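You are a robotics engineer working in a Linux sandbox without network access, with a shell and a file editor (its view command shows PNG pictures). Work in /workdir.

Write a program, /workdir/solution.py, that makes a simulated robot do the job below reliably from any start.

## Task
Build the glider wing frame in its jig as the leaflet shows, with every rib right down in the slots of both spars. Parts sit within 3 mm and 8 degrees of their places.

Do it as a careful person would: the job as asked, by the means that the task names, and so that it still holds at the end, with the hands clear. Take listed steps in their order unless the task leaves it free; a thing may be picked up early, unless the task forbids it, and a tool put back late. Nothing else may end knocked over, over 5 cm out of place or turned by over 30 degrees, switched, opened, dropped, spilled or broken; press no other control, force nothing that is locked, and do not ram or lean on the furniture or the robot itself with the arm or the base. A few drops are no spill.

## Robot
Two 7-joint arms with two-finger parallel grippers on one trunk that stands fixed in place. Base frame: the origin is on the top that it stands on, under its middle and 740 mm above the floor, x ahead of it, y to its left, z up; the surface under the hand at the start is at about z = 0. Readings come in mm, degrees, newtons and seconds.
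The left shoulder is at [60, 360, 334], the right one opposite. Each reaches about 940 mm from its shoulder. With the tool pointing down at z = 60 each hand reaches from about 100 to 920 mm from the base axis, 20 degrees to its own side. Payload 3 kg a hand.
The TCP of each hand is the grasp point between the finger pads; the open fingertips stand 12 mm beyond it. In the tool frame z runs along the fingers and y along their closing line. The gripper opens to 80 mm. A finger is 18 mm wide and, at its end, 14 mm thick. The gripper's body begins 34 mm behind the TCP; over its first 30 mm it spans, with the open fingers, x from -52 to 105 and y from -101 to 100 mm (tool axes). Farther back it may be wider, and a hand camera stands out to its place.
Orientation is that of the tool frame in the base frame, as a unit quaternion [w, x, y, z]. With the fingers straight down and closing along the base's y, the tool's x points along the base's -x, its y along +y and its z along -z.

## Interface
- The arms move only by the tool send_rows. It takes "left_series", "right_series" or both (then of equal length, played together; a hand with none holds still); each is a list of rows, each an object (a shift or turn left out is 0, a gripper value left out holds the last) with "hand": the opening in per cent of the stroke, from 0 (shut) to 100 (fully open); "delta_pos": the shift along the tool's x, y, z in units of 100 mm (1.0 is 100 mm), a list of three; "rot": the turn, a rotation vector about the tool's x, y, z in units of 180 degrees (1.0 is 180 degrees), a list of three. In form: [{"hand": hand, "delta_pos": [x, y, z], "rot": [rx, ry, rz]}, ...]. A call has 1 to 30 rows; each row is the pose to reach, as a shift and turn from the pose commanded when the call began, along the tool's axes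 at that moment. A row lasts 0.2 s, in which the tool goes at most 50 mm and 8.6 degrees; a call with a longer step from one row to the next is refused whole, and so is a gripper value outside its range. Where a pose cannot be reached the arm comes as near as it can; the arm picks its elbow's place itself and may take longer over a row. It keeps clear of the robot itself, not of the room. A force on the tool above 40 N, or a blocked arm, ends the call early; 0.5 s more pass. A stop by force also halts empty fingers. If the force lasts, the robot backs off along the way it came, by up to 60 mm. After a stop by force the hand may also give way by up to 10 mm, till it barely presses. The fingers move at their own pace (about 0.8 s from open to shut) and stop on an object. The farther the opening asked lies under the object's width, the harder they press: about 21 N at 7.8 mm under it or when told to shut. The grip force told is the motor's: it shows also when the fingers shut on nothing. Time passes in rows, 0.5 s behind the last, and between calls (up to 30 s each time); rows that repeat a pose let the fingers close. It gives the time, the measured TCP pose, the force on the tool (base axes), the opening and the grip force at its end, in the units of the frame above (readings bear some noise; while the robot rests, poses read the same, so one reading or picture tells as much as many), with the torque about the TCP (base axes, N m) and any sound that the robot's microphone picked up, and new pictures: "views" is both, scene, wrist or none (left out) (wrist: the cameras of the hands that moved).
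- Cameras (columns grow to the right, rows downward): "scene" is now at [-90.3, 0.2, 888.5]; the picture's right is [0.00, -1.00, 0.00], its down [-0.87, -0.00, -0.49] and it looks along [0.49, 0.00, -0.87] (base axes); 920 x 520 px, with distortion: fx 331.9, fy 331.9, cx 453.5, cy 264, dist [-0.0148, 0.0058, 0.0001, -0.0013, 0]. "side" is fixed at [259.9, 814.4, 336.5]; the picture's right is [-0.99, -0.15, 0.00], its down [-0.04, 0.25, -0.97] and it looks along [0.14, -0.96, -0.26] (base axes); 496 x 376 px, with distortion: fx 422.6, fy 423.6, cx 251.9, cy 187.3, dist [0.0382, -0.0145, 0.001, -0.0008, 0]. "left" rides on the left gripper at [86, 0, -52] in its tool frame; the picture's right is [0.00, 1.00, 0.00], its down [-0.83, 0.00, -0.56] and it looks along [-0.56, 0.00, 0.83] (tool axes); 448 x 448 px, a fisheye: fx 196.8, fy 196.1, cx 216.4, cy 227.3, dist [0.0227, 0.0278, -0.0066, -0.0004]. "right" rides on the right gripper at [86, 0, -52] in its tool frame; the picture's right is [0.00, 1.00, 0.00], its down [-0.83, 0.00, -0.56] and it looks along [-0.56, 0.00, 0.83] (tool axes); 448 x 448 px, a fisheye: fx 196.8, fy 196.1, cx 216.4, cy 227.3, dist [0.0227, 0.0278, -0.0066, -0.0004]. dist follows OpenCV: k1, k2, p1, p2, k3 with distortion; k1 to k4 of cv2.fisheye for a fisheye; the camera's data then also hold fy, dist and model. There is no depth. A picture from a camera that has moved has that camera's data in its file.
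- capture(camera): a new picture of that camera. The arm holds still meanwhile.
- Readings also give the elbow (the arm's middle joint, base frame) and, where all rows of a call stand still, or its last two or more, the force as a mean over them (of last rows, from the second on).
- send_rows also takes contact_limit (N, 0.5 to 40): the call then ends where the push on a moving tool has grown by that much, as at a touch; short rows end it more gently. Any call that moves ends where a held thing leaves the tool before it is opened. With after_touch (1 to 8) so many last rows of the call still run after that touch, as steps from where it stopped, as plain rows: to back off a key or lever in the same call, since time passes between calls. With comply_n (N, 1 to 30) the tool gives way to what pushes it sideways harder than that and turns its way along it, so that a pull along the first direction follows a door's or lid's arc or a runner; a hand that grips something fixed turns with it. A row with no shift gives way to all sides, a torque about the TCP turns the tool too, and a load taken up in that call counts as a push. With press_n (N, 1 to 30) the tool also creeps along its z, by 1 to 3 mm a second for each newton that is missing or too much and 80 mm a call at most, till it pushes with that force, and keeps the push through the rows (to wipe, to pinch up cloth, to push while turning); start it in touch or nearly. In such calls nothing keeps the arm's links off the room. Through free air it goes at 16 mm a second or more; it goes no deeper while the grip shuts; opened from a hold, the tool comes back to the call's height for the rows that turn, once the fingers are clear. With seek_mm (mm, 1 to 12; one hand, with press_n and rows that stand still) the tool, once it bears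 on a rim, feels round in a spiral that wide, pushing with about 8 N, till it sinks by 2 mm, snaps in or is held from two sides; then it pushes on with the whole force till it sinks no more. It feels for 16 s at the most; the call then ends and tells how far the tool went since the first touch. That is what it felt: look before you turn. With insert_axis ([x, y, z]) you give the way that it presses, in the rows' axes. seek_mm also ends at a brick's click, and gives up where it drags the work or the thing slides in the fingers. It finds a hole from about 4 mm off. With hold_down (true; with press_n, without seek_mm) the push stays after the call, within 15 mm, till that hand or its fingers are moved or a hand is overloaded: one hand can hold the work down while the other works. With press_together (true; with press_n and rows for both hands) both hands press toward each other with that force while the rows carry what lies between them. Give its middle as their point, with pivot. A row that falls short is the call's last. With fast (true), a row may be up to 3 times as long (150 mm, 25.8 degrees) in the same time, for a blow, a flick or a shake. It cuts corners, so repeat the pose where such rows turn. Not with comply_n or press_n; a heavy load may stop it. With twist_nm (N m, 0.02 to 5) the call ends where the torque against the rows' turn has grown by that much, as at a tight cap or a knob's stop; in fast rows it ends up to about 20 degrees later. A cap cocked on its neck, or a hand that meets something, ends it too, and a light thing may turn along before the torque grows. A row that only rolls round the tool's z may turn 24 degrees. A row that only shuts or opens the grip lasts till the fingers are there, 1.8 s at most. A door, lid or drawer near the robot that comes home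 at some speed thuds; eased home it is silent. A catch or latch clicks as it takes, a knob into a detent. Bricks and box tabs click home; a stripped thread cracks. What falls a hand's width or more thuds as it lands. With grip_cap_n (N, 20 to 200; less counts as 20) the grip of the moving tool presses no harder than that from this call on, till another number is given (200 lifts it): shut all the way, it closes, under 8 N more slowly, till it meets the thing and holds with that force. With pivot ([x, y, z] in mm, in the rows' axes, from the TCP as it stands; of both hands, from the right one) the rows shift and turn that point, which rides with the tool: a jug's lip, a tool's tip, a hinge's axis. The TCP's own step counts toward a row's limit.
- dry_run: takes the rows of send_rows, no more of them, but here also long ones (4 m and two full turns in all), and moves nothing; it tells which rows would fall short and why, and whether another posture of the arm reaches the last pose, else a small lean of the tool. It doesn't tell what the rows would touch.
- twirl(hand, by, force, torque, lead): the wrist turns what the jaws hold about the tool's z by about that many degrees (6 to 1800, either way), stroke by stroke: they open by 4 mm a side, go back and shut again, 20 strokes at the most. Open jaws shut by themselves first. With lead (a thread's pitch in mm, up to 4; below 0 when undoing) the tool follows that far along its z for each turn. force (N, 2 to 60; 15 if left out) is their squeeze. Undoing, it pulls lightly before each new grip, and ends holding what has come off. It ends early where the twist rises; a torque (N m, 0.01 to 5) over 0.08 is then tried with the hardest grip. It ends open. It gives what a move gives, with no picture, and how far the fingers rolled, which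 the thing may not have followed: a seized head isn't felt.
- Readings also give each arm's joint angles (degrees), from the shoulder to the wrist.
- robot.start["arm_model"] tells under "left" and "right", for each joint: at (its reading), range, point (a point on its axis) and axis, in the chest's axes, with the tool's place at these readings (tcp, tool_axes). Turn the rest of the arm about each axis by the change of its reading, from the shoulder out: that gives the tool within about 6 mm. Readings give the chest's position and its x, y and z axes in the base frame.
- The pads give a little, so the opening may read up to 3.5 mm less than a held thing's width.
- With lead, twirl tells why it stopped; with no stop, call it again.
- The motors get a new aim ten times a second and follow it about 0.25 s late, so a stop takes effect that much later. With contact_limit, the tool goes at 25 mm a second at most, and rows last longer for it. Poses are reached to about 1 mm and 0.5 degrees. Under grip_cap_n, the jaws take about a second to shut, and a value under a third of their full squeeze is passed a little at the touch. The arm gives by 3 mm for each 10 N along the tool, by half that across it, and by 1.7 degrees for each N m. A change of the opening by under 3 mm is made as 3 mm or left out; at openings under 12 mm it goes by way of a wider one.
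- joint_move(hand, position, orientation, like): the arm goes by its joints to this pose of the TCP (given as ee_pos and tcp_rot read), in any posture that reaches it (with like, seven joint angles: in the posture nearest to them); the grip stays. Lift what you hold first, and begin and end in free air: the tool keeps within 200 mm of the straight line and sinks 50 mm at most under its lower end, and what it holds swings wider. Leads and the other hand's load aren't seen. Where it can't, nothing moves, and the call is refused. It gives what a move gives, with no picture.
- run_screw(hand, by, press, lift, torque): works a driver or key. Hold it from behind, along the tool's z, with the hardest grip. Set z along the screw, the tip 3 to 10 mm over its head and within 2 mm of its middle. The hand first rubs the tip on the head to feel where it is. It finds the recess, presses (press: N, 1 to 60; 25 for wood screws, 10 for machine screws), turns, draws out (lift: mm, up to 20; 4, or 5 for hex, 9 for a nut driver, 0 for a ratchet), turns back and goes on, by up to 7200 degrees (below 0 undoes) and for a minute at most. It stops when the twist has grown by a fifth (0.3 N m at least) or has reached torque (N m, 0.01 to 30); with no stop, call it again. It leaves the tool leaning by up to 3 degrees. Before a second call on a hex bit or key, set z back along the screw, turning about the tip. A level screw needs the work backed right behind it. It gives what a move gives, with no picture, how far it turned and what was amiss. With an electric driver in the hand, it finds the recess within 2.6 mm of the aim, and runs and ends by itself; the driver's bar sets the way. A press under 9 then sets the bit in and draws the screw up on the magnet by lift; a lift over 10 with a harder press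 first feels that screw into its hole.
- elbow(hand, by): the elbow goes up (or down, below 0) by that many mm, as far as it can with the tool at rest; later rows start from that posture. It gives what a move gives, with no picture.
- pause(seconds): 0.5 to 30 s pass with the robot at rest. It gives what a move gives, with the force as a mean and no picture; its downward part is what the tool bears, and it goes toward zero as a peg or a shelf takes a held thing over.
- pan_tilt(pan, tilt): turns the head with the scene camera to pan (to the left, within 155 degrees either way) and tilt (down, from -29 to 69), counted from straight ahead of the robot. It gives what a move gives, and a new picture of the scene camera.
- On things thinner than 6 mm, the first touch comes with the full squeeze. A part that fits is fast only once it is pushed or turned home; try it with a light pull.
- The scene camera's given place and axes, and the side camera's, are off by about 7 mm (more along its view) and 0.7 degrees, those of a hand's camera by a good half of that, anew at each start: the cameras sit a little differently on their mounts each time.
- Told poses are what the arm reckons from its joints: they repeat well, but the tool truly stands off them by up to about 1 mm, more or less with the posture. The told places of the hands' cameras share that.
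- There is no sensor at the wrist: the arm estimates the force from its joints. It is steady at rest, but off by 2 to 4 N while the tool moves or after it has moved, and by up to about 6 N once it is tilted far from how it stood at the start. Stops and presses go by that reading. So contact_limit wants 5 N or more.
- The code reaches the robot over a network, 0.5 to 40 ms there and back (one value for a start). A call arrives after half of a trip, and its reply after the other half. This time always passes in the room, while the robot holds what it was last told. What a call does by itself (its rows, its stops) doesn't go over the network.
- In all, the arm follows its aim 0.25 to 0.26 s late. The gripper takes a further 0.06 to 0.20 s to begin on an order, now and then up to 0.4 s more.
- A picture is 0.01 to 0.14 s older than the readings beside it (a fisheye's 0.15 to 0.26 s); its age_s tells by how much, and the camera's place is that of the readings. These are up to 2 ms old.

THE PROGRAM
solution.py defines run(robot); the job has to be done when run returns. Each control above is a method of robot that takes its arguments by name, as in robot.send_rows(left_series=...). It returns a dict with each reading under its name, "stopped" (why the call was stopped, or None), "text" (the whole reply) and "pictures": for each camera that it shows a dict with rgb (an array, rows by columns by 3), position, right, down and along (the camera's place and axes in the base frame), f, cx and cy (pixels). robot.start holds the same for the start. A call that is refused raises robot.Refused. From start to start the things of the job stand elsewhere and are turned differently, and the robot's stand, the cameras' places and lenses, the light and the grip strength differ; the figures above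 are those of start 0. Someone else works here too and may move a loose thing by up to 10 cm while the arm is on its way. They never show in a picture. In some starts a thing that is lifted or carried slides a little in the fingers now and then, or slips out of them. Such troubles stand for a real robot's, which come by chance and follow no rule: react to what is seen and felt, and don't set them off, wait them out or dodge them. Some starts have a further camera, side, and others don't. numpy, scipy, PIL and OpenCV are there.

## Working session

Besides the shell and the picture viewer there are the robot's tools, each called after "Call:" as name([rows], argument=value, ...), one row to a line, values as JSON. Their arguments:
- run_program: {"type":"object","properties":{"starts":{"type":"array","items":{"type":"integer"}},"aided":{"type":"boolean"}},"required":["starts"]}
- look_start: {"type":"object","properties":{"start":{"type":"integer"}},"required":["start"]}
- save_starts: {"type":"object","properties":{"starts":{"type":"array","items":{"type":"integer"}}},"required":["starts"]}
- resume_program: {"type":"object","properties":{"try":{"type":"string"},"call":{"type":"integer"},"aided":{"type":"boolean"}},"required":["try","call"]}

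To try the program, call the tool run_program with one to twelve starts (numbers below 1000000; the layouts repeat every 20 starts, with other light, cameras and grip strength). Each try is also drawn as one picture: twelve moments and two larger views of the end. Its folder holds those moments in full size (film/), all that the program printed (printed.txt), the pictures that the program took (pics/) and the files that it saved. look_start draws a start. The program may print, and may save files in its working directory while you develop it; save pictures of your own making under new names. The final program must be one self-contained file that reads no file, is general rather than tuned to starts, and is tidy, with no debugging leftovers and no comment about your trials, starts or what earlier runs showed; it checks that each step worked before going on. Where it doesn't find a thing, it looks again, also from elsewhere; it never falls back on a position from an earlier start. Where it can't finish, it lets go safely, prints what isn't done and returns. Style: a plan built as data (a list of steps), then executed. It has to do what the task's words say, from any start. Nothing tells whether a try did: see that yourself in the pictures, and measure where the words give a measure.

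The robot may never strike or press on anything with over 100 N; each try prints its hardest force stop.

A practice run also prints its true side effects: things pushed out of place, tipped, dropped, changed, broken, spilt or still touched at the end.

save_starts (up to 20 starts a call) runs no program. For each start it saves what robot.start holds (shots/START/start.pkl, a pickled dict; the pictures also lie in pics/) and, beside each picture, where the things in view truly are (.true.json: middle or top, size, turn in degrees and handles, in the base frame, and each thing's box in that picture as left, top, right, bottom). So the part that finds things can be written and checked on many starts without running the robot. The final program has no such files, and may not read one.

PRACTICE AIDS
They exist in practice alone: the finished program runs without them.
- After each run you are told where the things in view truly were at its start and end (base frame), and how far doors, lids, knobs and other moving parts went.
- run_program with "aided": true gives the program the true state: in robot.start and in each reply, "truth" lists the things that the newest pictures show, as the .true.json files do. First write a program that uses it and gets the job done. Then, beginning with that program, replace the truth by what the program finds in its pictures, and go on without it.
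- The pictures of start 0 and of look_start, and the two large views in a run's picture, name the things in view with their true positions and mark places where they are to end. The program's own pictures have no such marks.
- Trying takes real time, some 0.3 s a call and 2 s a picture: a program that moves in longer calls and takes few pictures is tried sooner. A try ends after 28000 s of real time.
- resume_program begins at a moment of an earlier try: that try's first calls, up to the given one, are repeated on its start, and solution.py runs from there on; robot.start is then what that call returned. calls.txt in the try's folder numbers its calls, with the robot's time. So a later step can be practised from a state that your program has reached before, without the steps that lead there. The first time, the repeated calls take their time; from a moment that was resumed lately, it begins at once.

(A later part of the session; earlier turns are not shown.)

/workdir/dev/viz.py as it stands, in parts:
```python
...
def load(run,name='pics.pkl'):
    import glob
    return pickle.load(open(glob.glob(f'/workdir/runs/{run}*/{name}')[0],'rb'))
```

```bash
cd /workdir; grep -v "refine.*share 0.[0-5]" runs/033*/log.txt | sed -n '/left orange/,$p' | cut -c1-170 | grep -v grasp | head -70; cat > dev/tr.py <<'E'
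import sys,re,glob,numpy as np
from scipy.spatial.transform import Rotation as R
last={}
for l in open(glob.glob(f'/workdir/runs/{sys.argv[1]}*/trace.txt')[0]):
    n,h,t=l.split()[:3]; a=[np.array(eval(x)) for x in re.findall(r'\[[^\]]*\]',l)]
    if len(sys.argv)>2 and h!=sys.argv[2]: continue
    if h in last and np.linalg.norm(last[h]-a[0])<60: continue
    last[h]=a[0]; e=(R.from_quat([*a[1][1:],a[1][0]])*R.from_euler('y',180,degrees=True)).as_euler('ZYX',degrees=True)
    print(n,h[0],*[' '.join('%d'%round(v) for v in x)+' |' for x in (a[0],e,a[2],a[3])])
E
python dev/tr.py 033 right | head -30; python dev/tr.py 033 left | head -40
```

```text
 185.1 STEP left orange rib into both spars call 124 cpu 18
 192.7     refine orange rib v [21] [ 334.3 -400.     7.6][ 0.   0.  -0.3] step [-0.15 -0.07  0.06  0.02  0.01  0.02] share 0.76
 192.7     refine orange rib v [21] [ 334.3 -400.     7.6][ 0.   0.  -0.3] step [-0.03  0.23  0.12  0.02  0.01  0.03] share 0.76
 192.7     refine orange rib v [21] [ 334.3 -400.1    7.6][ 0.   0.  -0.3] step [-0.04  0.26  0.31  0.02  0.01  0.02] share 0.75
 198.7     refine orange rib v [21, 22] [ 334.3 -400.2    7.3][-0.   0.1 -0.4] step [ 0.03 -0.23 -0.34 -0.03  0.04 -0.04] share 0.75
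 201.8    ## call 131 stopped in row 4 (right hand): the arm was blocked (forearm on something outside); the commanded pose is now the measured one ['the right forearm le
 201.8 TROUBLE the right hand did not arrive (stopped in row 4 (right hand): the arm was blocked (forearm on something outside); the commanded pose is now the measured on
 202.7    ## call 132 None ['the right forearm leant on something, up to 7 N']
 202.7 END cpu 20
3 r 514 -381 259 | 1 0 0 | 84 -365 660 | 1 -10 -3 142 0 48 -3 |
14 r 324 -92 98 | -55 25 0 | 140 -297 645 | 23 4 19 156 56 29 45 |
18 r 300 -7 99 | 90 28 0 | 179 -233 610 | 36 18 25 133 -25 58 -11 |
22 r 518 -395 259 | 0 0 0 | 94 -308 655 | -51 -14 46 141 13 50 -14 |
126 r 375 -253 87 | 88 14 0 | 146 -342 649 | -46 2 65 162 -36 26 -36 |
128 r 334 -401 83 | 0 14 0 | 125 -341 654 | -56 -6 52 168 7 29 -12 |
2 l 508 298 259 | 0 0 0 | 82 356 660 | 6 -11 1 142 1 48 8 |
5 l 316 -6 98 | 56 25 0 | 166 266 628 | 27 12 25 147 53 24 58 |
9 l 293 -92 99 | -90 28 0 | 202 183 569 | 42 30 26 114 -25 68 -7 |
13 l 520 286 259 | 0 0 0 | 87 300 654 | -41 -13 50 140 13 50 0 |
26 l 478 -59 87 | 0 14 0 | 318 293 522 | 2 44 44 108 -26 52 58 |
31 l 483 -55 25 | -90 0 8 | 336 295 497 | 2 49 42 114 -66 38 -1 |
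35 l 316 -56 69 | -90 0 0 | 291 302 557 | -3 37 55 134 -57 37 8 |
51 l 511 -55 91 | 0 14 0 | 328 294 509 | 2 46 44 102 -26 56 56 |
56 l 513 -55 29 | -90 0 23 | 322 272 508 | 9 45 34 113 -84 35 16 |
60 l 254 -55 74 | -90 0 0 | 266 288 577 | 1 32 57 140 -56 33 14 |
76 l 375 95 96 | -89 14 0 | 239 366 607 | -27 25 65 144 -48 47 -10 |
78 l 335 245 83 | 0 14 0 | 148 385 648 | -79 9 95 166 -10 29 26 |
85 l 253 -85 93 | 0 11 0 | 229 258 594 | 13 26 48 137 -19 32 76 |
98 l 318 -84 70 | 0 10 0 | 261 255 569 | 13 32 42 129 -23 35 72 |
106 l 251 -85 70 | 0 10 0 | 236 245 584 | 18 28 43 136 -22 30 78 |
115 l 318 -85 70 | 0 10 0 | 260 254 569 | 14 32 41 129 -23 34 72 |
125 l 520 285 259 | 0 0 0 | 91 318 656 | -30 -10 39 140 9 49 2 |
```

```bash
cd /workdir; tail -8 runs/033*/trace.txt | cut -c1-220; python - <<'E'
import pickle,numpy as np
s=pickle.load(open('/workdir/shots/0/start.pkl','rb'))
m=s['arm_model']['right']; print(m)
E
grep -rl "leant" runs/*/printed.txt runs/*/calls.txt 2>/dev/null | head -20; ls runs/033*/ runs/033*/film
```

```text
125 left 188.0 [520.3, 284.8, 258.7] [-0.002, 0.003, 1.0, 0.0] elbow [91.1, 318.1, 656.0] [-29.7, -10.4, 38.6, 139.5, 8.6, 49.2, 2.5] [-0.5, -0.1, 1.1] 0.0
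126 right 191.8 [375.1, -253.4, 86.8] [-0.089, -0.692, 0.712, -0.086] elbow [146.1, -341.9, 649.0] [-45.9, 2.1, 64.6, 162.2, -35.9, 26.5, -36.0] [-0.4, -0.5, 0.8] 18.8
127 right 192.7 [375.1, -253.4, 86.8] [-0.089, -0.692, 0.712, -0.086] elbow [146.1, -341.9, 649.0] [-45.9, 2.1, 64.6, 162.2, -35.9, 26.5, -36.0] [-0.3, -0.4, 0.8] 18.8
128 right 197.8 [333.8, -400.7, 82.9] [-0.123, 0.004, 0.992, 0.003] elbow [125.1, -341.1, 653.8] [-56.5, -5.6, 51.6, 168.5, 7.0, 29.2, -11.8] [1.1, 1.0, -0.2] 18.8
129 right 198.7 [334.0, -400.4, 83.0] [-0.123, 0.002, 0.992, 0.002] elbow [125.1, -341.1, 653.8] [-56.5, -5.6, 51.6, 168.5, 6.9, 29.2, -11.7] [1.2, 0.8, -0.2] 18.8
130 right 199.9 [334.0, -400.4, 83.0] [-0.123, 0.002, 0.992, 0.002] elbow [125.1, -341.1, 653.8] [-56.5, -5.6, 51.6, 168.5, 6.9, 29.2, -11.7] [1.0, 0.8, -0.2] 18.8
131 right 201.8 [334.8, -399.6, 55.8] [-0.123, 0.001, 0.992, -0.001] elbow [156.2, -406.2, 643.2] [-62.5, 5.9, 50.2, 167.1, -18.8, 24.0, 6.3] [0.5, 0.6, 0.2] 18.8
132 right 202.7 [334.2, -400.2, 81.6] [-0.122, 0.001, 0.993, 0.0] elbow [127.0, -337.9, 652.9] [-61.3, -5.8, 56.9, 168.5, 7.6, 28.9, -12.1] [0.2, 0.3, -1.9] 18.8
{'at': [4.82, 2.63, 3.26, 115.6, -0.17, 61.75, 8.11], 'range': [[-164.0, 164.0], [-99.0, 99.0], [-164.0, 164.0], [6.0, 174.0], [-164.0, 164.0], [-33.0, 179.0], [-209.0, 119.0]], 'point': [[60.0, -360.0, 0.0], [60.0, -360.0, 0.0], [74.5, -358.8, 315.7], [156.1, -347.2, 311.9], [529.6, -293.9, 203.0], [529.6, -293.9, 203.0], [616.8, -281.4, 96.0]], 'axis': [[0.0, 0.0, 1.0], [-0.0841, 0.9965, 0.0], [0.0458, 0.0039, 0.9989], [-0.1406, 0.9901, 0.0026], [0.8721, 0.1251, -0.473], [-0.142, 0.9899, 0.0], [0.0004, 0.0001, -1.0]], 'slides': [False, False, False, False, False, False, False], 'tcp': [616.8, -281.3, -4.0], 'tool_axes': [[-1.0, -0.0009, -0.0004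], [-0.0009, 1.0, 0.0001], [0.0004, 0.0001, -1.0]]}
runs/021_start0/printed.txt
runs/033_start0/:
calls.txt
dev.pkl
film
film.png
log.txt
pics
printed.txt
solution.py
trace.txt

runs/033_start0/film:
00_0s.png
01_13s.png
02_33s.png
03_43s.png
04_56s.png
05_72s.png
06_91s.png
07_109s.png
08_131s.png
09_153s.png
10_180s.png
11_203s.png
```

View /workdir/start0/pics/000_side.png

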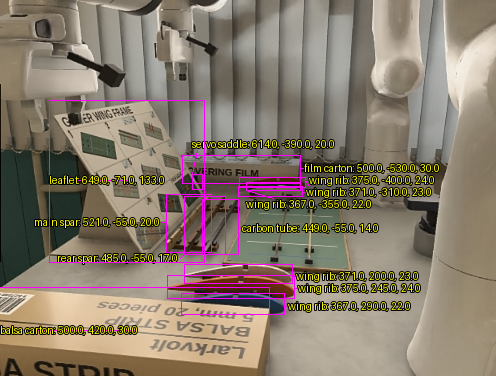

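```bash
cd /workdir && cat src/a_geometry.py src/b_vision.py
```

```text
import itertools
from dataclasses import dataclass, field

import cv2
import numpy as np
from scipy.ndimage import gaussian_filter1d
from scipy.optimize import least_squares
from scipy.spatial.transform import Rotation

# ---------------------------------------------------------------- geometry (mm, degrees)

X, Y, Z = np.eye(3)


def turn(axis, degrees):
    return Rotation.from_rotvec(np.radians(degrees) * np.asarray(axis, float)).as_matrix()


def unit(v):
    return v / (np.linalg.norm(v, axis=-1, keepdims=True) + 1e-12)


def ramp(value, low, high):
    return np.clip((value - low) / (high - low), 0, 1)


class Pose:
    """A rigid motion: first the turn R, then the shift p."""

    def __init__(self, p=(0, 0, 0), R=np.eye(3)):
        self.p, self.R = np.array(p, float), np.array(R, float)

    def __call__(self, points):
        return np.asarray(points, float) @ self.R.T + self.p

    def __mul__(self, other):
        return Pose(self(other.p), self.R @ other.R)

    def inv(self):
        return Pose(-self.R.T @ self.p, self.R.T)

    def shifted(self, by):
        return Pose(self.p + by, self.R)

    def nudged(self, step):
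        """Moved along and about its own axes: three shifts, three turns."""
        return self * Pose(step[:3], Rotation.from_rotvec(np.radians(step[3:6])).as_matrix())

    def to(self, other):
        """The step for nudged() that leads to the other pose."""
        d = self.inv() * other
        return np.r_[d.p, np.degrees(Rotation.from_matrix(d.R).as_rotvec())]

    def off(self, other):
        """Distance and angle to the other pose."""
        return np.linalg.norm(self.to(other).reshape(2, 3), axis=1)

    @property
    def yaw(self):
        return float(np.degrees(np.arctan2(self.R[1, 0], self.R[0, 0])))


class Prism:
    """An outline in its frame's x-z plane (counter-clockwise), drawn out along y from y0 to y1."""

    def __init__(self, outline, y0, y1, frame=Pose()):
        self.outline, self.frame = np.array(outline, float), frame
        self.low = np.insert(self.outline.min(0), 1, y0)
        self.high = np.insert(self.outline.max(0), 1, y1)
        self.mask = np.zeros(np.ceil((self.high - self.low)[::-2] * 4 + 9).astype(int), np.uint8)
        cv2.fillPoly(self.mask, [np.round((self.outline - self.low[::2] + 1) * 64).astype(np.int32)], 1, shift=4)
        self.mask = cv2.erode(self.mask, np.ones((3, 3), np.uint8))

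    def blocks(self, start, end):
        """Which of the sight lines from the points start to the point end pass through it."""
        way = np.where(np.abs(end - start) < 1e-6, 1e-6, end - start)
        a, b = (self.low + 0.2 - start) / way, (self.high - 0.2 - start) / way
        enter, leave = np.minimum(a, b).max(1).clip(0), np.maximum(a, b).min(1).clip(None, 1)
        hit = enter < leave
        if hit.any():
            t = enter[hit, None] + (leave - enter)[hit, None] * np.linspace(0, 1, 24)
            inside = start[hit, None] + way[hit, None] * t[..., None]
            cell = np.round((inside - self.low + 1) * 4).astype(int)
            hit[hit] = self.mask[cell[..., 2], cell[..., 0]].any(1)
        return hit

    def edges(self, spacing):
        """Points on the edges, each with the edge's direction and the normals of its two faces."""
        corners = np.insert(self.outline, 1, 0, axis=1)
        sides = np.roll(corners, -1, 0) - corners
        normals = np.cross(Y, unit(sides))
        y0, y1 = self.low[1], self.high[1]
        rows = []
        for corner, side, normal, before in zip(corners, sides, normals, np.roll(normals, 1, 0)):
            n = int(round(np.linalg.norm(side) / spacing))
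            for t in (np.arange(n) + 0.5) / max(n, 1):
                rows += [(corner + t * side + y * Y, unit(side), normal, s * Y) for y, s in ((y0, -1), (y1, 1))]
            n = max(int(12.5 / spacing), int(round((y1 - y0) / spacing)), 1)
            rows += [(corner + y * Y, Y, normal, before) for y in np.linspace(y0, y1, n + 2)[1:-1]]
        rows = np.array(rows) @ self.frame.R.T
        rows[:, 0] += self.frame.p
        return rows


def box(x0, x1, y0, y1, z0, z1, frame=Pose()):
    return Prism([(x0, z0), (x1, z0), (x1, z1), (x0, z1)], y0, y1, frame)


class Shape:
    """A body made of prisms, with points along its edges."""

    def __init__(self, *prisms, spacing=2.5):
        self.prisms = prisms
        edges = np.concatenate([prism.edges(spacing) for prism in prisms])
        self.points, self.along, self.face_a, self.face_b = edges.transpose(1, 0, 2)


def joined(bodies):
    """One shape made of the bodies, a list of (shape, pose)."""
    return Shape(*[Prism(p.outline, p.low[1], p.high[1], pose * p.frame) for shape, pose in bodies for p in shape.prisms])


def hidden(points, eye, bodies):
    """Which points are hidden from the eye by the bodies."""
    out = np.zeros(len(points), bool)
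    for shape, pose in bodies:
        for prism in shape.prisms:
            back = (pose * prism.frame).inv()
            out |= prism.blocks(back(points), back(eye))
    return out


def clearance(points, bodies):
    """The least distance from the points to boxes round the bodies; below 0 where they overlap."""
    least = np.inf
    for shape, pose in bodies:
        for prism in shape.prisms:
            local = (pose * prism.frame).inv()(points)
            beyond = np.maximum(prism.low - local, local - prism.high)
            least = min(least, (np.linalg.norm(beyond.clip(0), axis=1) + beyond.max(1).clip(None, 0)).min())
    return least


def between(start, end, pace, turn_pace):
    """Evenly spaced poses from start (left out) to end, at most pace and turn_pace apart."""
    step = start.to(end)
    count = int(np.ceil(max(*(start.off(end) / (pace, turn_pace)), 1)))
    return [start.nudged(step * (n + 1) / count) for n in range(count)]


# ---------------------------------------------------------------- vision


@dataclass(frozen=True)
class Paint:
    """A colour: its tint under white light, and its brightness against the surroundings."""
    tint: tuple
    leeway: float
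    darkest: float = 0.0
    brightest: float = 99.0


class View:
    """A picture in linear light, with its lens and the camera's pose (axes: right, down, along)."""

    def __init__(self, picture):
        self.pose = Pose(picture['position'], np.c_[picture['right'], picture['down'], picture['along']])
        self.focal = np.array([picture['f'], picture.get('fy', picture['f'])])
        self.centre = np.array([picture['cx'], picture['cy']])
        self.dist = np.asarray(picture['dist'], float)
        self.fisheye = picture.get('model') == 'fisheye'
        self.rgb = np.asarray(picture['rgb'], np.uint8)
        self.light = cv2.GaussianBlur((self.rgb.astype(np.float32) / 255) ** 2.2, (0, 0), 0.7) + 5e-4
        self.covers = []

    def project(self, points):
        x, y, z = np.moveaxis(self.pose.inv()(points), -1, 0)
        k = self.dist
        if self.fisheye:
            r = np.hypot(x, y) + 1e-9
            t = np.minimum(np.arctan2(r, z), 1.6)
            s = t * (1 + t**2 * (k[0] + t**2 * (k[1] + t**2 * (k[2] + t**2 * k[3])))) / r
            u, v = x * s, y * s
        else:
            x, y = (np.clip(c / np.maximum(z, 1.0), -2, 2) for c in (x, y))
            r2 = x * x + y * y
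            s = 1 + r2 * (k[0] + r2 * (k[1] + r2 * k[4]))
            u = x * s + 2 * k[2] * x * y + k[3] * (r2 + 2 * x * x)
            v = y * s + k[2] * (r2 + 2 * y * y) + 2 * k[3] * x * y
        return np.stack([u, v], -1) * self.focal + self.centre

    def inside(self, pixels):
        height, width = self.rgb.shape[:2]
        ok = (pixels > 3).all(-1) & (pixels < (width - 4, height - 4)).all(-1)
        return ok & (np.linalg.norm(pixels - self.centre, axis=-1) < (1.1 if self.fisheye else 2) * self.focal[0])

    def shows(self, points, bodies):
        """Which points are in the picture and hidden neither by the hand nor by the bodies."""
        ok = self.inside(self.project(points))
        ok[ok] = ~hidden(points[ok], self.pose.p, self.covers + bodies)
        return ok

    def read(self, pixels, image):
        """The image's values at these pixels, in the pixels' shape."""
        flat = pixels.reshape(-1, 2).astype(np.float32)
        grid = np.resize(flat, (len(flat) // 1024 + 1, 1024, 2))
        values = cv2.remap(image, grid, None, cv2.INTER_LINEAR, borderMode=cv2.BORDER_REPLICATE)
        return values.reshape(grid.shape[0] * 1024, -1)[:len(flat)].reshape(pixels.shape[:-1] + image.shape[2:])

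    def likeness(self, paint):
        """An image, 0 to 1, of how much each pixel looks like the paint."""
        level = self.light.mean(2)
        tint = self.light / level[..., None]
        greyish = (np.ptp(tint, axis=2) < 0.8) & (tint[..., 1] < 1.1) & (level > 0.01) & (level < 0.8)
        tint = tint / np.median(tint[greyish], axis=0)
        tint = tint / tint.mean(2, keepdims=True) - 1
        wanted = np.array(paint.tint) - 1
        strength = np.clip(tint @ wanted / (wanted @ wanted + 1e-6), 0.65, 1.5)
        miss = np.linalg.norm(tint - strength[..., None] * wanted, axis=2)
        window = 2 * int(70 * self.focal[0] / max(self.pose.p[2] * 1.2, 100)) + 1
        around = cv2.medianBlur((255 * level.clip(0, 1) ** (1 / 2.2)).astype(np.uint8), window)
        contrast = level / ((around / 255) ** 2.2 + 1e-3)
        lit = ramp(contrast, 0.7 * paint.darkest, paint.darkest + 1e-3) * ramp(-contrast, -1.8 * paint.brightest, -paint.brightest)
        return (lit * np.exp(-((miss / paint.leeway) ** 2))).astype(np.float32)

    def uncovered(self, bodies):
        """An image that is 0 where the hand or the bodies are, and 1 elsewhere."""
        height, width = self.rgb.shape[:2]
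        pixels = np.stack(np.meshgrid(np.arange(1.0, width + 1, 3), np.arange(1.0, height + 1, 3)), -1)
        lens = cv2.fisheye if self.fisheye else cv2
        rays = lens.undistortPoints(((pixels - self.centre) / self.focal).reshape(-1, 1, 2), np.eye(3), self.dist)[:, 0]
        far = self.pose(2000 * unit(np.c_[rays, np.ones(len(rays))]))
        free = ~hidden(far, self.pose.p, self.covers + bodies).reshape(pixels.shape[:2])
        return cv2.erode(free.repeat(3, 0).repeat(3, 1)[:height, :width].astype(np.uint8), np.ones((3, 3), np.uint8))


def sweep(views, paint, probes, others, centre, span, cell, yaws, lifts=(0,)):
    """Slides a pattern of probes (x, y, z, weight) over the table, within span of the centre.

    Returns the peaks, best first, as (score, pose).
    """
    images = [view.likeness(paint) * view.uncovered(others) for view in views]
    n, margin = int(span / cell), int(np.hypot(*probes[:, :2].T).max() / cell) + 2
    ticks = cell * np.arange(-n - margin, n + margin + 1)
    ground = np.stack(np.meshgrid(centre[0] + ticks, centre[1] + ticks, [0.0], indexing='ij'), -1)[:, :, 0]
    layers = {}

    def layer(z):
        if z not in layers:
            pixels = [view.project(ground + z * Z) for view in views]
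            inside = [view.inside(p) for view, p in zip(views, pixels)]
            total = sum(view.read(p, image) * ok for view, p, image, ok in zip(views, pixels, images, inside))
            layers[z] = (total / np.maximum(sum(inside), 1)).astype(np.float32)
        return layers[z]

    poses = list(itertools.product(lifts, yaws))
    best, which = np.full((2 * n + 1,) * 2, -9, np.float32), np.zeros((2 * n + 1,) * 2, int)
    for number, (lift, yaw) in enumerate(poses):
        score = np.zeros_like(best)
        cells = np.round(probes[:, :3] @ turn(Z, yaw).T[:, :2] / cell).astype(int) + margin
        for (i, j), (z, weight) in zip(cells, probes[:, 2:]):
            score = cv2.scaleAdd(layer(cell * round((z + lift) / cell))[i:i + 2 * n + 1, j:j + 2 * n + 1], weight, score)
        which[score > best] = number
        best = np.maximum(best, score)
    peaks = np.argwhere((best == cv2.dilate(best, np.ones((9, 9), np.uint8))) & (best > 0.1))
    found = []
    for i, j in sorted(peaks, key=lambda ij: -best[tuple(ij)])[:60]:
        lift, yaw = poses[which[i, j]]
        found.append((float(best[i, j]), Pose(ground[i + margin, j + margin] + lift * Z, turn(Z, yaw))))
    return found


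def image_normals(view, points, along):
    pixels = view.project(points)
    tangent = unit(view.project(points + 0.2 * along) - pixels)
    return pixels, np.stack([-tangent[..., 1], tangent[..., 0]], -1)


def summit(values, steps, best):
    """Where each row of values peaks, to a fraction of a step, given the index best of its top."""
    left, top, right = (values[np.arange(len(best)), best + i] for i in (-1, 0, 1))
    return steps[best] + 0.5 * (steps[1] - steps[0]) * ((left - right) / (left - 2 * top + right - 1e-9)).clip(-1, 1), top


def profiles(view, pixels, normals, steps):
    """The light along each normal, scaled so that its differences count about as grey levels do."""
    light = view.read(pixels[:, None] + normals[:, None] * steps[:, None], view.light)
    return 116 * light / (light.mean((1, 2), keepdims=True) + 0.004) ** 0.55


def edge_profiles(view, pixels, normals, reach):
    """Offsets (px) along the normals, the change of colour at each, and where that change peaks."""
    steps = np.arange(-reach - 1.0, reach + 1.01, 0.5)
    light = profiles(view, pixels, normals, steps)
    slope = np.linalg.norm(light[:, 2:] - light[:, :-2], axis=2)
    peaks = np.pad((slope[:, 1:-1] >= slope[:, :-2]) & (slope[:, 1:-1] >= slope[:, 2:]), ((0, 0), (1, 1)))
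    return steps[1:-1], slope, peaks


def find_edges(view, pixels, normals, reach):
    """Offset (px) and strength of the best colour edge along each normal."""
    steps, slope, peaks = edge_profiles(view, pixels, normals, reach)
    merit = peaks * np.sqrt(slope) * np.exp(-0.5 * (steps / reach) ** 2)
    offset, strength = summit(slope, steps, merit.argmax(1).clip(1))
    return offset, strength * peaks.any(1)


def find_lines(view, pixels, normals, reach):
    """Offset (px) and strength of the clearest thin line along each normal."""
    steps = np.arange(-reach - 4.0, reach + 4.01, 0.5)
    beside = normals[:, ::-1] * (1, -1)
    light = gaussian_filter1d(np.mean([profiles(view, pixels + s * beside, normals, steps) for s in (-1, 0, 1)], 0), 2, axis=1)
    mid = light[:, 7:-7]
    ridge = np.sqrt(((mid - light[:, :-14]) * (mid - light[:, 14:])).sum(2).clip(0))
    return summit(ridge, steps[7:-7], ridge[:, 1:-1].argmax(1) + 1)


def seen_edges(shape, pose, view, others):
    """The shape's edge points that the view shows.

    Returns their pixels, their outward normals, how far each of the six steps moves them along these,
    and which of them lie on the silhouette.
    """
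    sight = unit(pose.inv()(view.pose.p) - shape.points)
    a, b = (sight * shape.face_a).sum(1), (sight * shape.face_b).sum(1)
    rim = (a > 0) != (b > 0)
    crease = (np.minimum(a, b) > 0.2) & ((shape.face_a * shape.face_b).sum(1) < 0.6)
    index = np.flatnonzero((rim | crease) & (np.abs((sight * shape.along).sum(1)) < 0.97))
    index = index[view.shows(pose(shape.points[index] + 0.4 * sight[index]), [(shape, pose)] + others)]
    points = shape.points[index]
    pixels, normals = image_normals(view, pose(points), shape.along[index] @ pose.R.T)
    outward = view.project(pose(points + 0.1 * (shape.face_a + shape.face_b)[index])) - pixels
    normals[(normals * outward).sum(1) < 0] *= -1
    slope = [((view.project(pose.nudged(0.01 * e)(points)) - pixels) * normals).sum(1) / 0.01 for e in np.eye(6)]
    return pixels, normals, np.stack(slope, 1), rim[index]


def align(shape, paint, pose, views, others, spans, blur=1.0):
    """Tries a grid of steps, up to spans either way, for the shape that lies best on edges and round the paint."""
    count = min(41, int(3e4 ** (1 / np.count_nonzero(spans)))) | 1
    steps = np.array(list(itertools.product(*[np.linspace(-span, span, count if span else 1) for span in spans])), np.float32)
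    score = -1e-3 * np.linalg.norm(steps, axis=1)
    for view in views:
        pixels, normals, slope, rim = seen_edges(shape, pose, view, others)
        offsets, change, peaks = edge_profiles(view, pixels, normals, 40)
        painted = view.read(pixels[:, None] + normals[:, None] * offsets[:, None], view.likeness(paint))
        enclosed = rim[:, None] * (np.roll(painted, 4, 1) - np.roll(painted, -4, 1))
        merit = gaussian_filter1d(5 * blur * peaks * ramp(change, 2, 8) + 0.5 * enclosed, 2 * blur, axis=1)
        for row, moves in zip(merit, slope):
            score += np.interp(steps @ moves, offsets, row) / max(len(merit), 50)
    return pose.nudged(steps[score.argmax()])


def refine(shape, pose, views, others, freedom, reaches=(3, 2, 2, 1.5, 1.5)):
    """Fits the shape's edges to the views. freedom: how far each of the six steps may be off.

    Returns the pose and the least share of its edges that a view bears out.
    """
    first, freedom = pose, np.maximum(np.asarray(freedom, float), 1e-3)
    for reach in reaches:
        found = []
        for number, view in enumerate(views):
            pixels, normals, slope, rim = seen_edges(shape, pose, view, others)
            found.append((slope, *find_edges(view, pixels, normals, reach), np.full(len(rim), number)))
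        slope, offset, strength, view_of = map(np.concatenate, zip(*found))
        step, drift = np.zeros(6), first.to(pose)
        for _ in range(4):
            miss = offset - slope @ step
            weight = ramp(strength, 2, 10) / (1 + (miss / (0.25 * reach)) ** 2) ** 2
            step = np.linalg.solve((slope.T * weight) @ slope + np.diag(freedom**-2), (slope.T * weight) @ offset - drift / freedom**2)
        pose = pose.nudged(step)
    matched = (np.abs(miss) < 0.8) & (strength > 3)
    return pose, min(matched[view_of == n].sum() / max((view_of == n).sum(), 20) for n in range(len(views)))


def fit_lines(lines, pose, views, others, freedom, camera_freedom, reaches):
    """Fits printed lines (points, directions) to the views, and with them the camera's seat on its mount.

    The views' poses are corrected. Returns the pose and the share of the lines that was found.
    """
    leeway = np.maximum(np.r_[freedom, camera_freedom], 1e-3)
    told = [view.pose for view in views]

    def settle(steps):
        for view, at in zip(views, told):
            view.pose = at.nudged(steps[6:])
        return pose.nudged(steps[:6])

    def misses(steps):
        at = settle(steps)
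        return np.concatenate([((view.project(at(points)) - pixels) * normals).sum(1) * weight
                               for view, (points, pixels, normals, weight) in zip(views, found)] + [0.2 * steps / leeway])

    steps = np.zeros(12)
    for reach in reaches:
        at, found = settle(steps), []
        for view in views:
            points, along = (a[view.shows(at(lines[0]), others)] for a in lines)
            pixels, normals = image_normals(view, at(points), along @ at.R.T)
            offset, strength = find_lines(view, pixels, normals, reach)
            found.append((points, pixels + offset[:, None] * normals, normals, ramp(strength, 1, 4)))
        steps = least_squares(misses, steps, x_scale=leeway, loss='cauchy', f_scale=reach / 6, max_nfev=25).x
    matched = (np.abs(misses(steps)[:-12]) < 0.8) & (np.concatenate([f[3] for f in found]) > 0.5)
    return settle(steps), matched.sum() / max(len(matched), 50)
```

```bash
cd /workdir && cat src/c_kit.py src/d_arm.py
```

```text
# ---------------------------------------------------------------- the kit, as measured

ORANGE = Paint((2.45, 0.49, 0.07), 0.35, darkest=0.25)
WHITE = Paint((1.0, 1.0, 1.0), 0.25, darkest=1.7)
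BLUE = Paint((0.19, 0.65, 2.16), 0.4)
YELLOW = Paint((1.85, 1.1, 0.05), 0.25)
GREEN = Paint((0.7, 1.25, 1.05), 0.14)
LIGHT_WOOD = Paint((1.45, 1.02, 0.53), 0.2, darkest=0.4)
DARK_WOOD = Paint((1.95, 0.75, 0.3), 0.35, brightest=0.6)
BLACK = Paint((1.0, 1.0, 1.0), 0.45, brightest=0.35)
INK = Paint((0.85, 1.1, 1.05), 0.4, brightest=0.55)

# The jig's frame: the origin is on the board, in the middle of the main spar's line; x points to the rear spar.
BOARD_HEIGHT = 9.0
REAR_AT, TUBE_AT, TUBE_SEAT = 62.0, 22.0, 19.0
STATIONS = {30: 200, 90: 180, 150: 160}


def slot(at, width, mouth, floor):
    """Outline of a slot with a chamfered mouth, as met when going round the part."""
    s = np.sign(floor - mouth)
    side = [(width / 2 + 0.8, mouth), (width / 2, mouth + 1.2 * s), (width / 2, floor)]
    return [(at - s * a, b) for a, b in side] + [(at + s * a, b) for a, b in side[::-1]]


def spar_shape(height):
    slots = [p for at in (150, 90, 30, -30, -90, -150) for p in slot(at, 6.8, height, height / 2)]
    return Shape(Prism([(-170, 0), (170, 0), (170, height)] + slots + [(-170, height)], -2.5, 2.5))


def rib_top(x, chord, height):
    """Height of a rib's upper edge at x behind its main notch."""
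    s = np.clip(x / chord + 0.3, 0, 1)
    nose = 0.3 + 0.7 * np.sqrt(np.clip(1 - (1 - s / 0.3) ** 2, 0, 1))
    tail = 0.03 + 9.7 * (0.2969 * s**0.5 - 0.126 * s - 0.3516 * s**2 + 0.2843 * s**3 - 0.1015 * s**4)
    return height * np.where(s < 0.3, nose, tail) + np.interp(s, (0, 0.07, 0.25, 0.43, 0.8, 1), (-0.15, -0.4, 0, -0.25, 0, 0.4))


def rib_shape(chord, height):
    s = np.array([0, .004, .012, .025, .05, .08, .12, .17, .23, .3, .37, .45, .55, .65, .75, .85, .93, 1])
    x = (s - 0.3) * chord
    under = [(a, 0.3 * height * (1 - np.sqrt(1 - (1 - b / 0.17) ** 2))) for a, b in zip(x, s) if 0 < b < 0.18]
    top = [(a, rib_top(a, chord, height)) for a in x[::-1] if abs(a - TUBE_AT) > 7]
    notch = slot(TUBE_AT, 8.8, rib_top(TUBE_AT, chord, height), TUBE_SEAT)
    top = [p for p in top if p[0] > TUBE_AT] + notch + [p for p in top if p[0] < TUBE_AT]
    return Shape(Prism(under + slot(0, 5.8, 0, 10.3) + slot(REAR_AT, 5.8, 0, 7.3) + [(x[-1], 0)] + top, -3, 3))


def strokes(*ends):
    """Points and directions along printed lines, each given by its two ends."""
    rows = [(p, unit(np.subtract(b, a))) for a, b in ends for p in np.linspace(a, b, int(np.linalg.norm(np.subtract(b, a)) / 5) + 1)]
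    return np.array(rows).transpose(1, 0, 2)


def pattern(yes, no):
    """Probes for sweep(): places that have the paint, and places that have not."""
    return np.array([(*p, 1 / len(yes)) for p in yes] + [(*p, -1 / len(no)) for p in no])


def rectangle(x0, x1, y0, y1, z, step=20):
    xs, ys = (np.arange(a + step / 2, b, step) for a, b in ((x0, x1), (y0, y1)))
    return [(x, y, z) for x in xs for y in (y0, y1)] + [(x, y, z) for x in (x0, x1) for y in ys]


def top_pattern(shape):
    """Probes along the top of an upright part, beside it and beyond its ends."""
    x, y, z = shape.points.T
    ridge = [(at, z[np.abs(x - at) < 4].max()) for at in np.linspace(x.min() + 4, x.max() - 4, 14)]
    beyond = [(at + s * d, top) for s, (at, top) in ((-1, ridge[0]), (1, ridge[-1])) for d in (11, 15, 19, 23)]

    def pairs(places, apart):
        return [(at, s * apart, top) for at, top in places for s in (-1, 1)]

    return pattern(pairs(ridge, 0.6 * y.max()), pairs(ridge[::2], y.max() + 7) + pairs(beyond, 0.6 * y.max()))


def borders(panels, scale):
    """Points along the borders of the leaflet's panels, drawn to this scale about their middles."""
    corners = np.array(panels, float)
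    corners = scale * corners + (1 - scale) * corners.mean(1, keepdims=True)
    points = np.concatenate([corners + t * (np.roll(corners, 1, 1) - corners) for t in (0.2, 0.5, 0.8)])
    return SHEET(np.insert(points.reshape(-1, 2), 2, 0, axis=1))


JIG_SHAPE = Shape(box(-73, 153, -193, 193, -BOARD_HEIGHT, 0), spacing=20)
JIG_RIM = Shape(*[box(x, x + 4, -193, 193, -BOARD_HEIGHT, 0) for x in (-73, 149)], spacing=1000)
JIG_PATTERN = pattern(rectangle(-63, 143, -183, 183, 0, 40) + [(x, y, 0) for x in (-10, 10, 23, 52, 72, 85) for y in (-60, 0, 60)],
                      rectangle(-73, 153, -193, 193, 0, 40) + [(x, y, 0) for x in (0, REAR_AT) for y in range(-160, 161, 40)])
JIG_LINES = strokes(*[((a, s * y, 0), (b, s * y, 0)) for y, chord in STATIONS.items() for s in (-1, 1)
                      for a, b in ((5 - 0.3 * chord, -8), (8, 54), (70, 0.7 * chord - 5))],
                    *[((x, a, 0), (x, b, 0)) for x in (0, REAR_AT) for a, b in ((-82, -38), (-22, 22), (38, 82))])

# Beyond the racks the hands stay above the height of a carton, and they never leave the bench sideways.
KEEP_OUT = Shape(*[box(-900, 900, *sorted((s * near, s * 1500)), -100, top) for s in (-1, 1) for near, top in ((415, 45), (475, 1500))],
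                 spacing=1000)

# The leaflet's frame: the origin is on the table, under the middle of the sheet's foot; x points away from the reader.
SHEET = Pose((0, 0, 6), turn(Y, -60))
LEAFLET_SHAPE = Shape(box(0, 300, -210, 210, -120, 0, SHEET), box(0, 193, -210, 210, 0, 4), spacing=20)
DARK_PANELS = [[(225, 196), (262, 167), (226, 75), (190, 103)], [(50, 62), (86, 31), (50, -61), (14, -30)],
               [(79, -75), (79, -192), (12, -192), (12, -75)]]
LEAFLET_PATTERN = pattern(borders(DARK_PANELS, 0.85), borders(DARK_PANELS, 1.15))


@dataclass(eq=False)
class Kind:
    """A kind of part. Its frame: x along it, y across it, z up from its underside."""
    name: str
    paint: Paint
    shape: Shape    # the first prism bears the paint
    count: int
    width: float    # between the fingers
    grip: float     # height of the TCP on it
    openings: tuple
    leans: tuple    # (pitch, roll) that the hand may have on it, the best first
    reversible: bool = True

    def __post_init__(self):
        self.painted = Shape(self.shape.prisms[0])
        self.pattern = top_pattern(self.painted)
        low, high = self.painted.points.min(0), self.painted.points.max(0)
        self.middle, self.length = (low + high) / 2, high[0] - low[0]

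    def turned(self, pose, yaw):
        """The pose turned about the part's middle."""
        return pose * Pose(self.middle - turn(Z, yaw) @ self.middle, turn(Z, yaw))

    def twins(self, pose):
        """The poses in which the part looks the same as in this one."""
        return [pose, self.turned(pose, 180)] if self.reversible else [pose]


def rib_kind(name, paint, chord, height):
    return Kind(name, paint, rib_shape(chord, height), 2, 6, 30, (20,), ((14, 0), (19, 0), (7, 0)), reversible=False)


ACROSS = Pose(R=turn(Z, 90))
ROLLS = tuple((0, side * roll) for roll in (0, 8, 14, 19, 23, 27) for side in (1, -1))
SADDLE_SHAPE = Shape(Prism([(-20, 0)] + slot(0, 5.8, 0, 14) + [(20, 0), (20, 17), (-20, 17)], -26, 26, ACROSS),
                     box(-11.5, 11.5, -6, 6, 17, 35), box(-16, 16, -6, 6, 17, 19), box(-14, 14, -2.5, 2.5, 38, 40))

MAIN_SPAR = Kind('main spar', LIGHT_WOOD, spar_shape(20), 1, 5, 20, (22, 27), ROLLS)
REAR_SPAR = Kind('rear spar', DARK_WOOD, spar_shape(14), 1, 5, 14, (22, 16), ROLLS)
ORANGE_RIB = rib_kind('orange rib', ORANGE, 200, 31)
WHITE_RIB = rib_kind('white rib', WHITE, 180, 29)
BLUE_RIB = rib_kind('blue rib', BLUE, 160, 27)
TUBE = Kind('carbon tube', BLACK, Shape(box(-170, 170, -4, 4, 0, 8)), 1, 8, 15, (18, 14), ROLLS)
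SADDLE = Kind('servo saddle', YELLOW, SADDLE_SHAPE, 1, 12, 34, (34,), ((0, 0), (10, 0), (-10, 0), (-20, 0)))
KINDS = [MAIN_SPAR, REAR_SPAR, ORANGE_RIB, WHITE_RIB, BLUE_RIB, TUBE, SADDLE]


# ---------------------------------------------------------------- the arms

HAND_POINTS = Shape(
    Prism([(-102, -100), (102, -100), (102, -48), (98, -39), (88, -33.5), (-88, -33.5), (-98, -39), (-102, -48)], -26, 26, ACROSS),
    Prism([(26, -100), (108, -85), (108, -45), (72, -45)], -15, 15),
    box(-54, -26, -16, 16, -84, -42),
    Prism([(50 * np.cos(a), 50 * np.sin(a)) for a in np.radians(range(0, 360, 45))], -260, -100, Pose(R=turn(X, 90))),
    spacing=12).points
FINGER_POINTS = Shape(Prism([(0, 12), (0, -34), (26, -34), (26, -28), (14, -5), (14, 12)], -9, 9, ACROSS), spacing=3).points


def finger_points(opening):
    one = FINGER_POINTS + Y * opening / 2
    return np.r_[one, one * (1, -1, 1)]


def hand_cover(gap):
    """Palm and fingers as they hide things from the hand's camera, a little generous."""
    sections = [(11, gap / 2 - 0.3, gap / 2 + 17, -10, 13.5), (12, gap / 2 + 1, gap / 2 + 28, -36, -9)]
    fingers = [box(-half, half, *sorted((s * inner, s * outer)), z0, z1) for half, inner, outer, z0, z1 in sections for s in (-1, 1)]
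    return Shape(*fingers, box(-30, 26, -104, 104, -110, -31), spacing=100)


def attitude(yaw=0, pitch=0, roll=0):
    """The tool pointing down, then turned and leant. Unturned, it has its camera on the robot's side."""
    return turn(Z, yaw) @ turn(Y, pitch) @ turn(X, roll) @ turn(Y, 180)


def heading(tool):
    return float(np.degrees(np.arctan2(-tool.R[0, 1], tool.R[1, 1])))


class Trouble(Exception):
    """Something did not go as planned."""


class Arm:
    """One arm: its readings, the pose it was last sent to, its camera and what it holds."""

    def __init__(self, robot, side):
        self.robot, self.side = robot, side
        self.sign = 1 if side == 'left' else -1
        self.bias = np.zeros(3)
        self.read(robot.start)
        self.aim = self.pose
        self.mount = self.pose.inv() * View(robot.start['pictures'][side]).pose
        self.kind = self.held = None

    def read(self, reply):
        w, *xyz = reply[f'{self.side}_tcp_rot']
        self.pose = Pose(reply[f'{self.side}_ee_pos'] + self.bias, Rotation.from_quat([*xyz, w]).as_matrix())
        self.push = reply[f'{self.side}_force'][2]
        self.gap = reply[f'{self.side}_finger_gap']

    def correct(self, shift):
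        """Shifts all readings, so that both arms agree on where things are."""
        self.bias, self.pose, self.aim = self.bias + shift, self.pose.shifted(shift), self.aim.shifted(shift)

    def twist(self, tool):
        """About how far the last joint is from its middle in this pose."""
        return abs(np.degrees(np.arctan2(tool.p[1] - 360 * self.sign, tool.p[0] - 60)) - heading(tool))

    def strain(self, tool):
        """By how many mm or degrees the pose lies outside the arm's easy reach."""
        wrist = tool((0, 0, -210)) - (60, 360 * self.sign, 334)
        span = np.hypot(np.hypot(*wrist[:2]) - 88, wrist[2])
        return max(0, 235 - span, span - 690, self.twist(tool) - 150)

    def send(self, poses, opening=None, **options):
        """Sends the tool through the poses, one to a row, and returns the last reply."""
        hand = {} if opening is None else {'hand': opening / 0.8}
        for first in range(0, len(poses), 30):
            some = poses[first:first + 30]
            rows = [{'delta_pos': (step[:3] / 100).tolist(), 'rot': (step[3:] / 180).tolist(), **hand} for step in map(self.aim.to, some)]
            reply = self.robot.send_rows(**{f'{self.side}_series': rows}, **options)
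            self.read(reply)
            self.aim = self.pose if reply['stopped'] else some[-1]
            if reply['stopped']:
                break
        if self.kind and self.gap < self.kind.width - 3:
            name, self.kind = self.kind.name, None
            raise Trouble(f'the {name} has slipped out of the fingers')
        return reply

    def move(self, *goals, pace=45, opening=None, **options):
        """Moves through free air by way of the goals, and checks that the hand has arrived."""
        poses = [pose for start, end in zip((self.aim, *goals), goals) for pose in between(start, end, pace, 8)]
        stopped = self.send(poses, opening, **options)['stopped']
        if stopped or (self.aim.off(self.pose) > (4, 3)).any():
            self.aim = self.pose
            raise Trouble(f'the {self.side} hand did not arrive ({stopped or "out of reach"})')
        self.aim = self.aim.nudged(0.4 * self.aim.to(self.pose))

    def grip(self, opening):
        self.send([self.aim] * 4, opening)

    def look(self):
        view = View(self.send([self.aim] * 2, views='wrist')['pictures'][self.side])
        view.pose, view.covers = self.pose * self.mount, [(hand_cover(self.gap), self.pose)]
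        return view

    def press(self, home, goal, force, rows=2):
        """Sinks straight toward home, till goal mm above it or till it pushes with the force.

        Takes the push off again and returns the height reached.
        """
        free, drift = self.push, np.zeros(3)
        asked = height = self.pose.p[2] - home.p[2]
        while height > goal + 0.7 and asked > goal - 12 and self.push - free < force:
            asked -= np.clip(min(height - goal, 0.3 * (force + 2 - self.push + free)), 1.2, 3)
            drift = (drift - 0.5 * (self.pose.p - home.p) * (1, 1, 0)).clip(-1, 1)
            step = self.aim.to(home.shifted(drift + asked * Z))
            stopped = self.send([self.aim.nudged(step * (n + 1) / rows) for n in range(rows)])['stopped']
            height = min(height, self.pose.p[2] - home.p[2])
            if stopped:
                break
        self.send([Pose(self.pose.p + 0.5 * Z, self.aim.R)])
        return height
```

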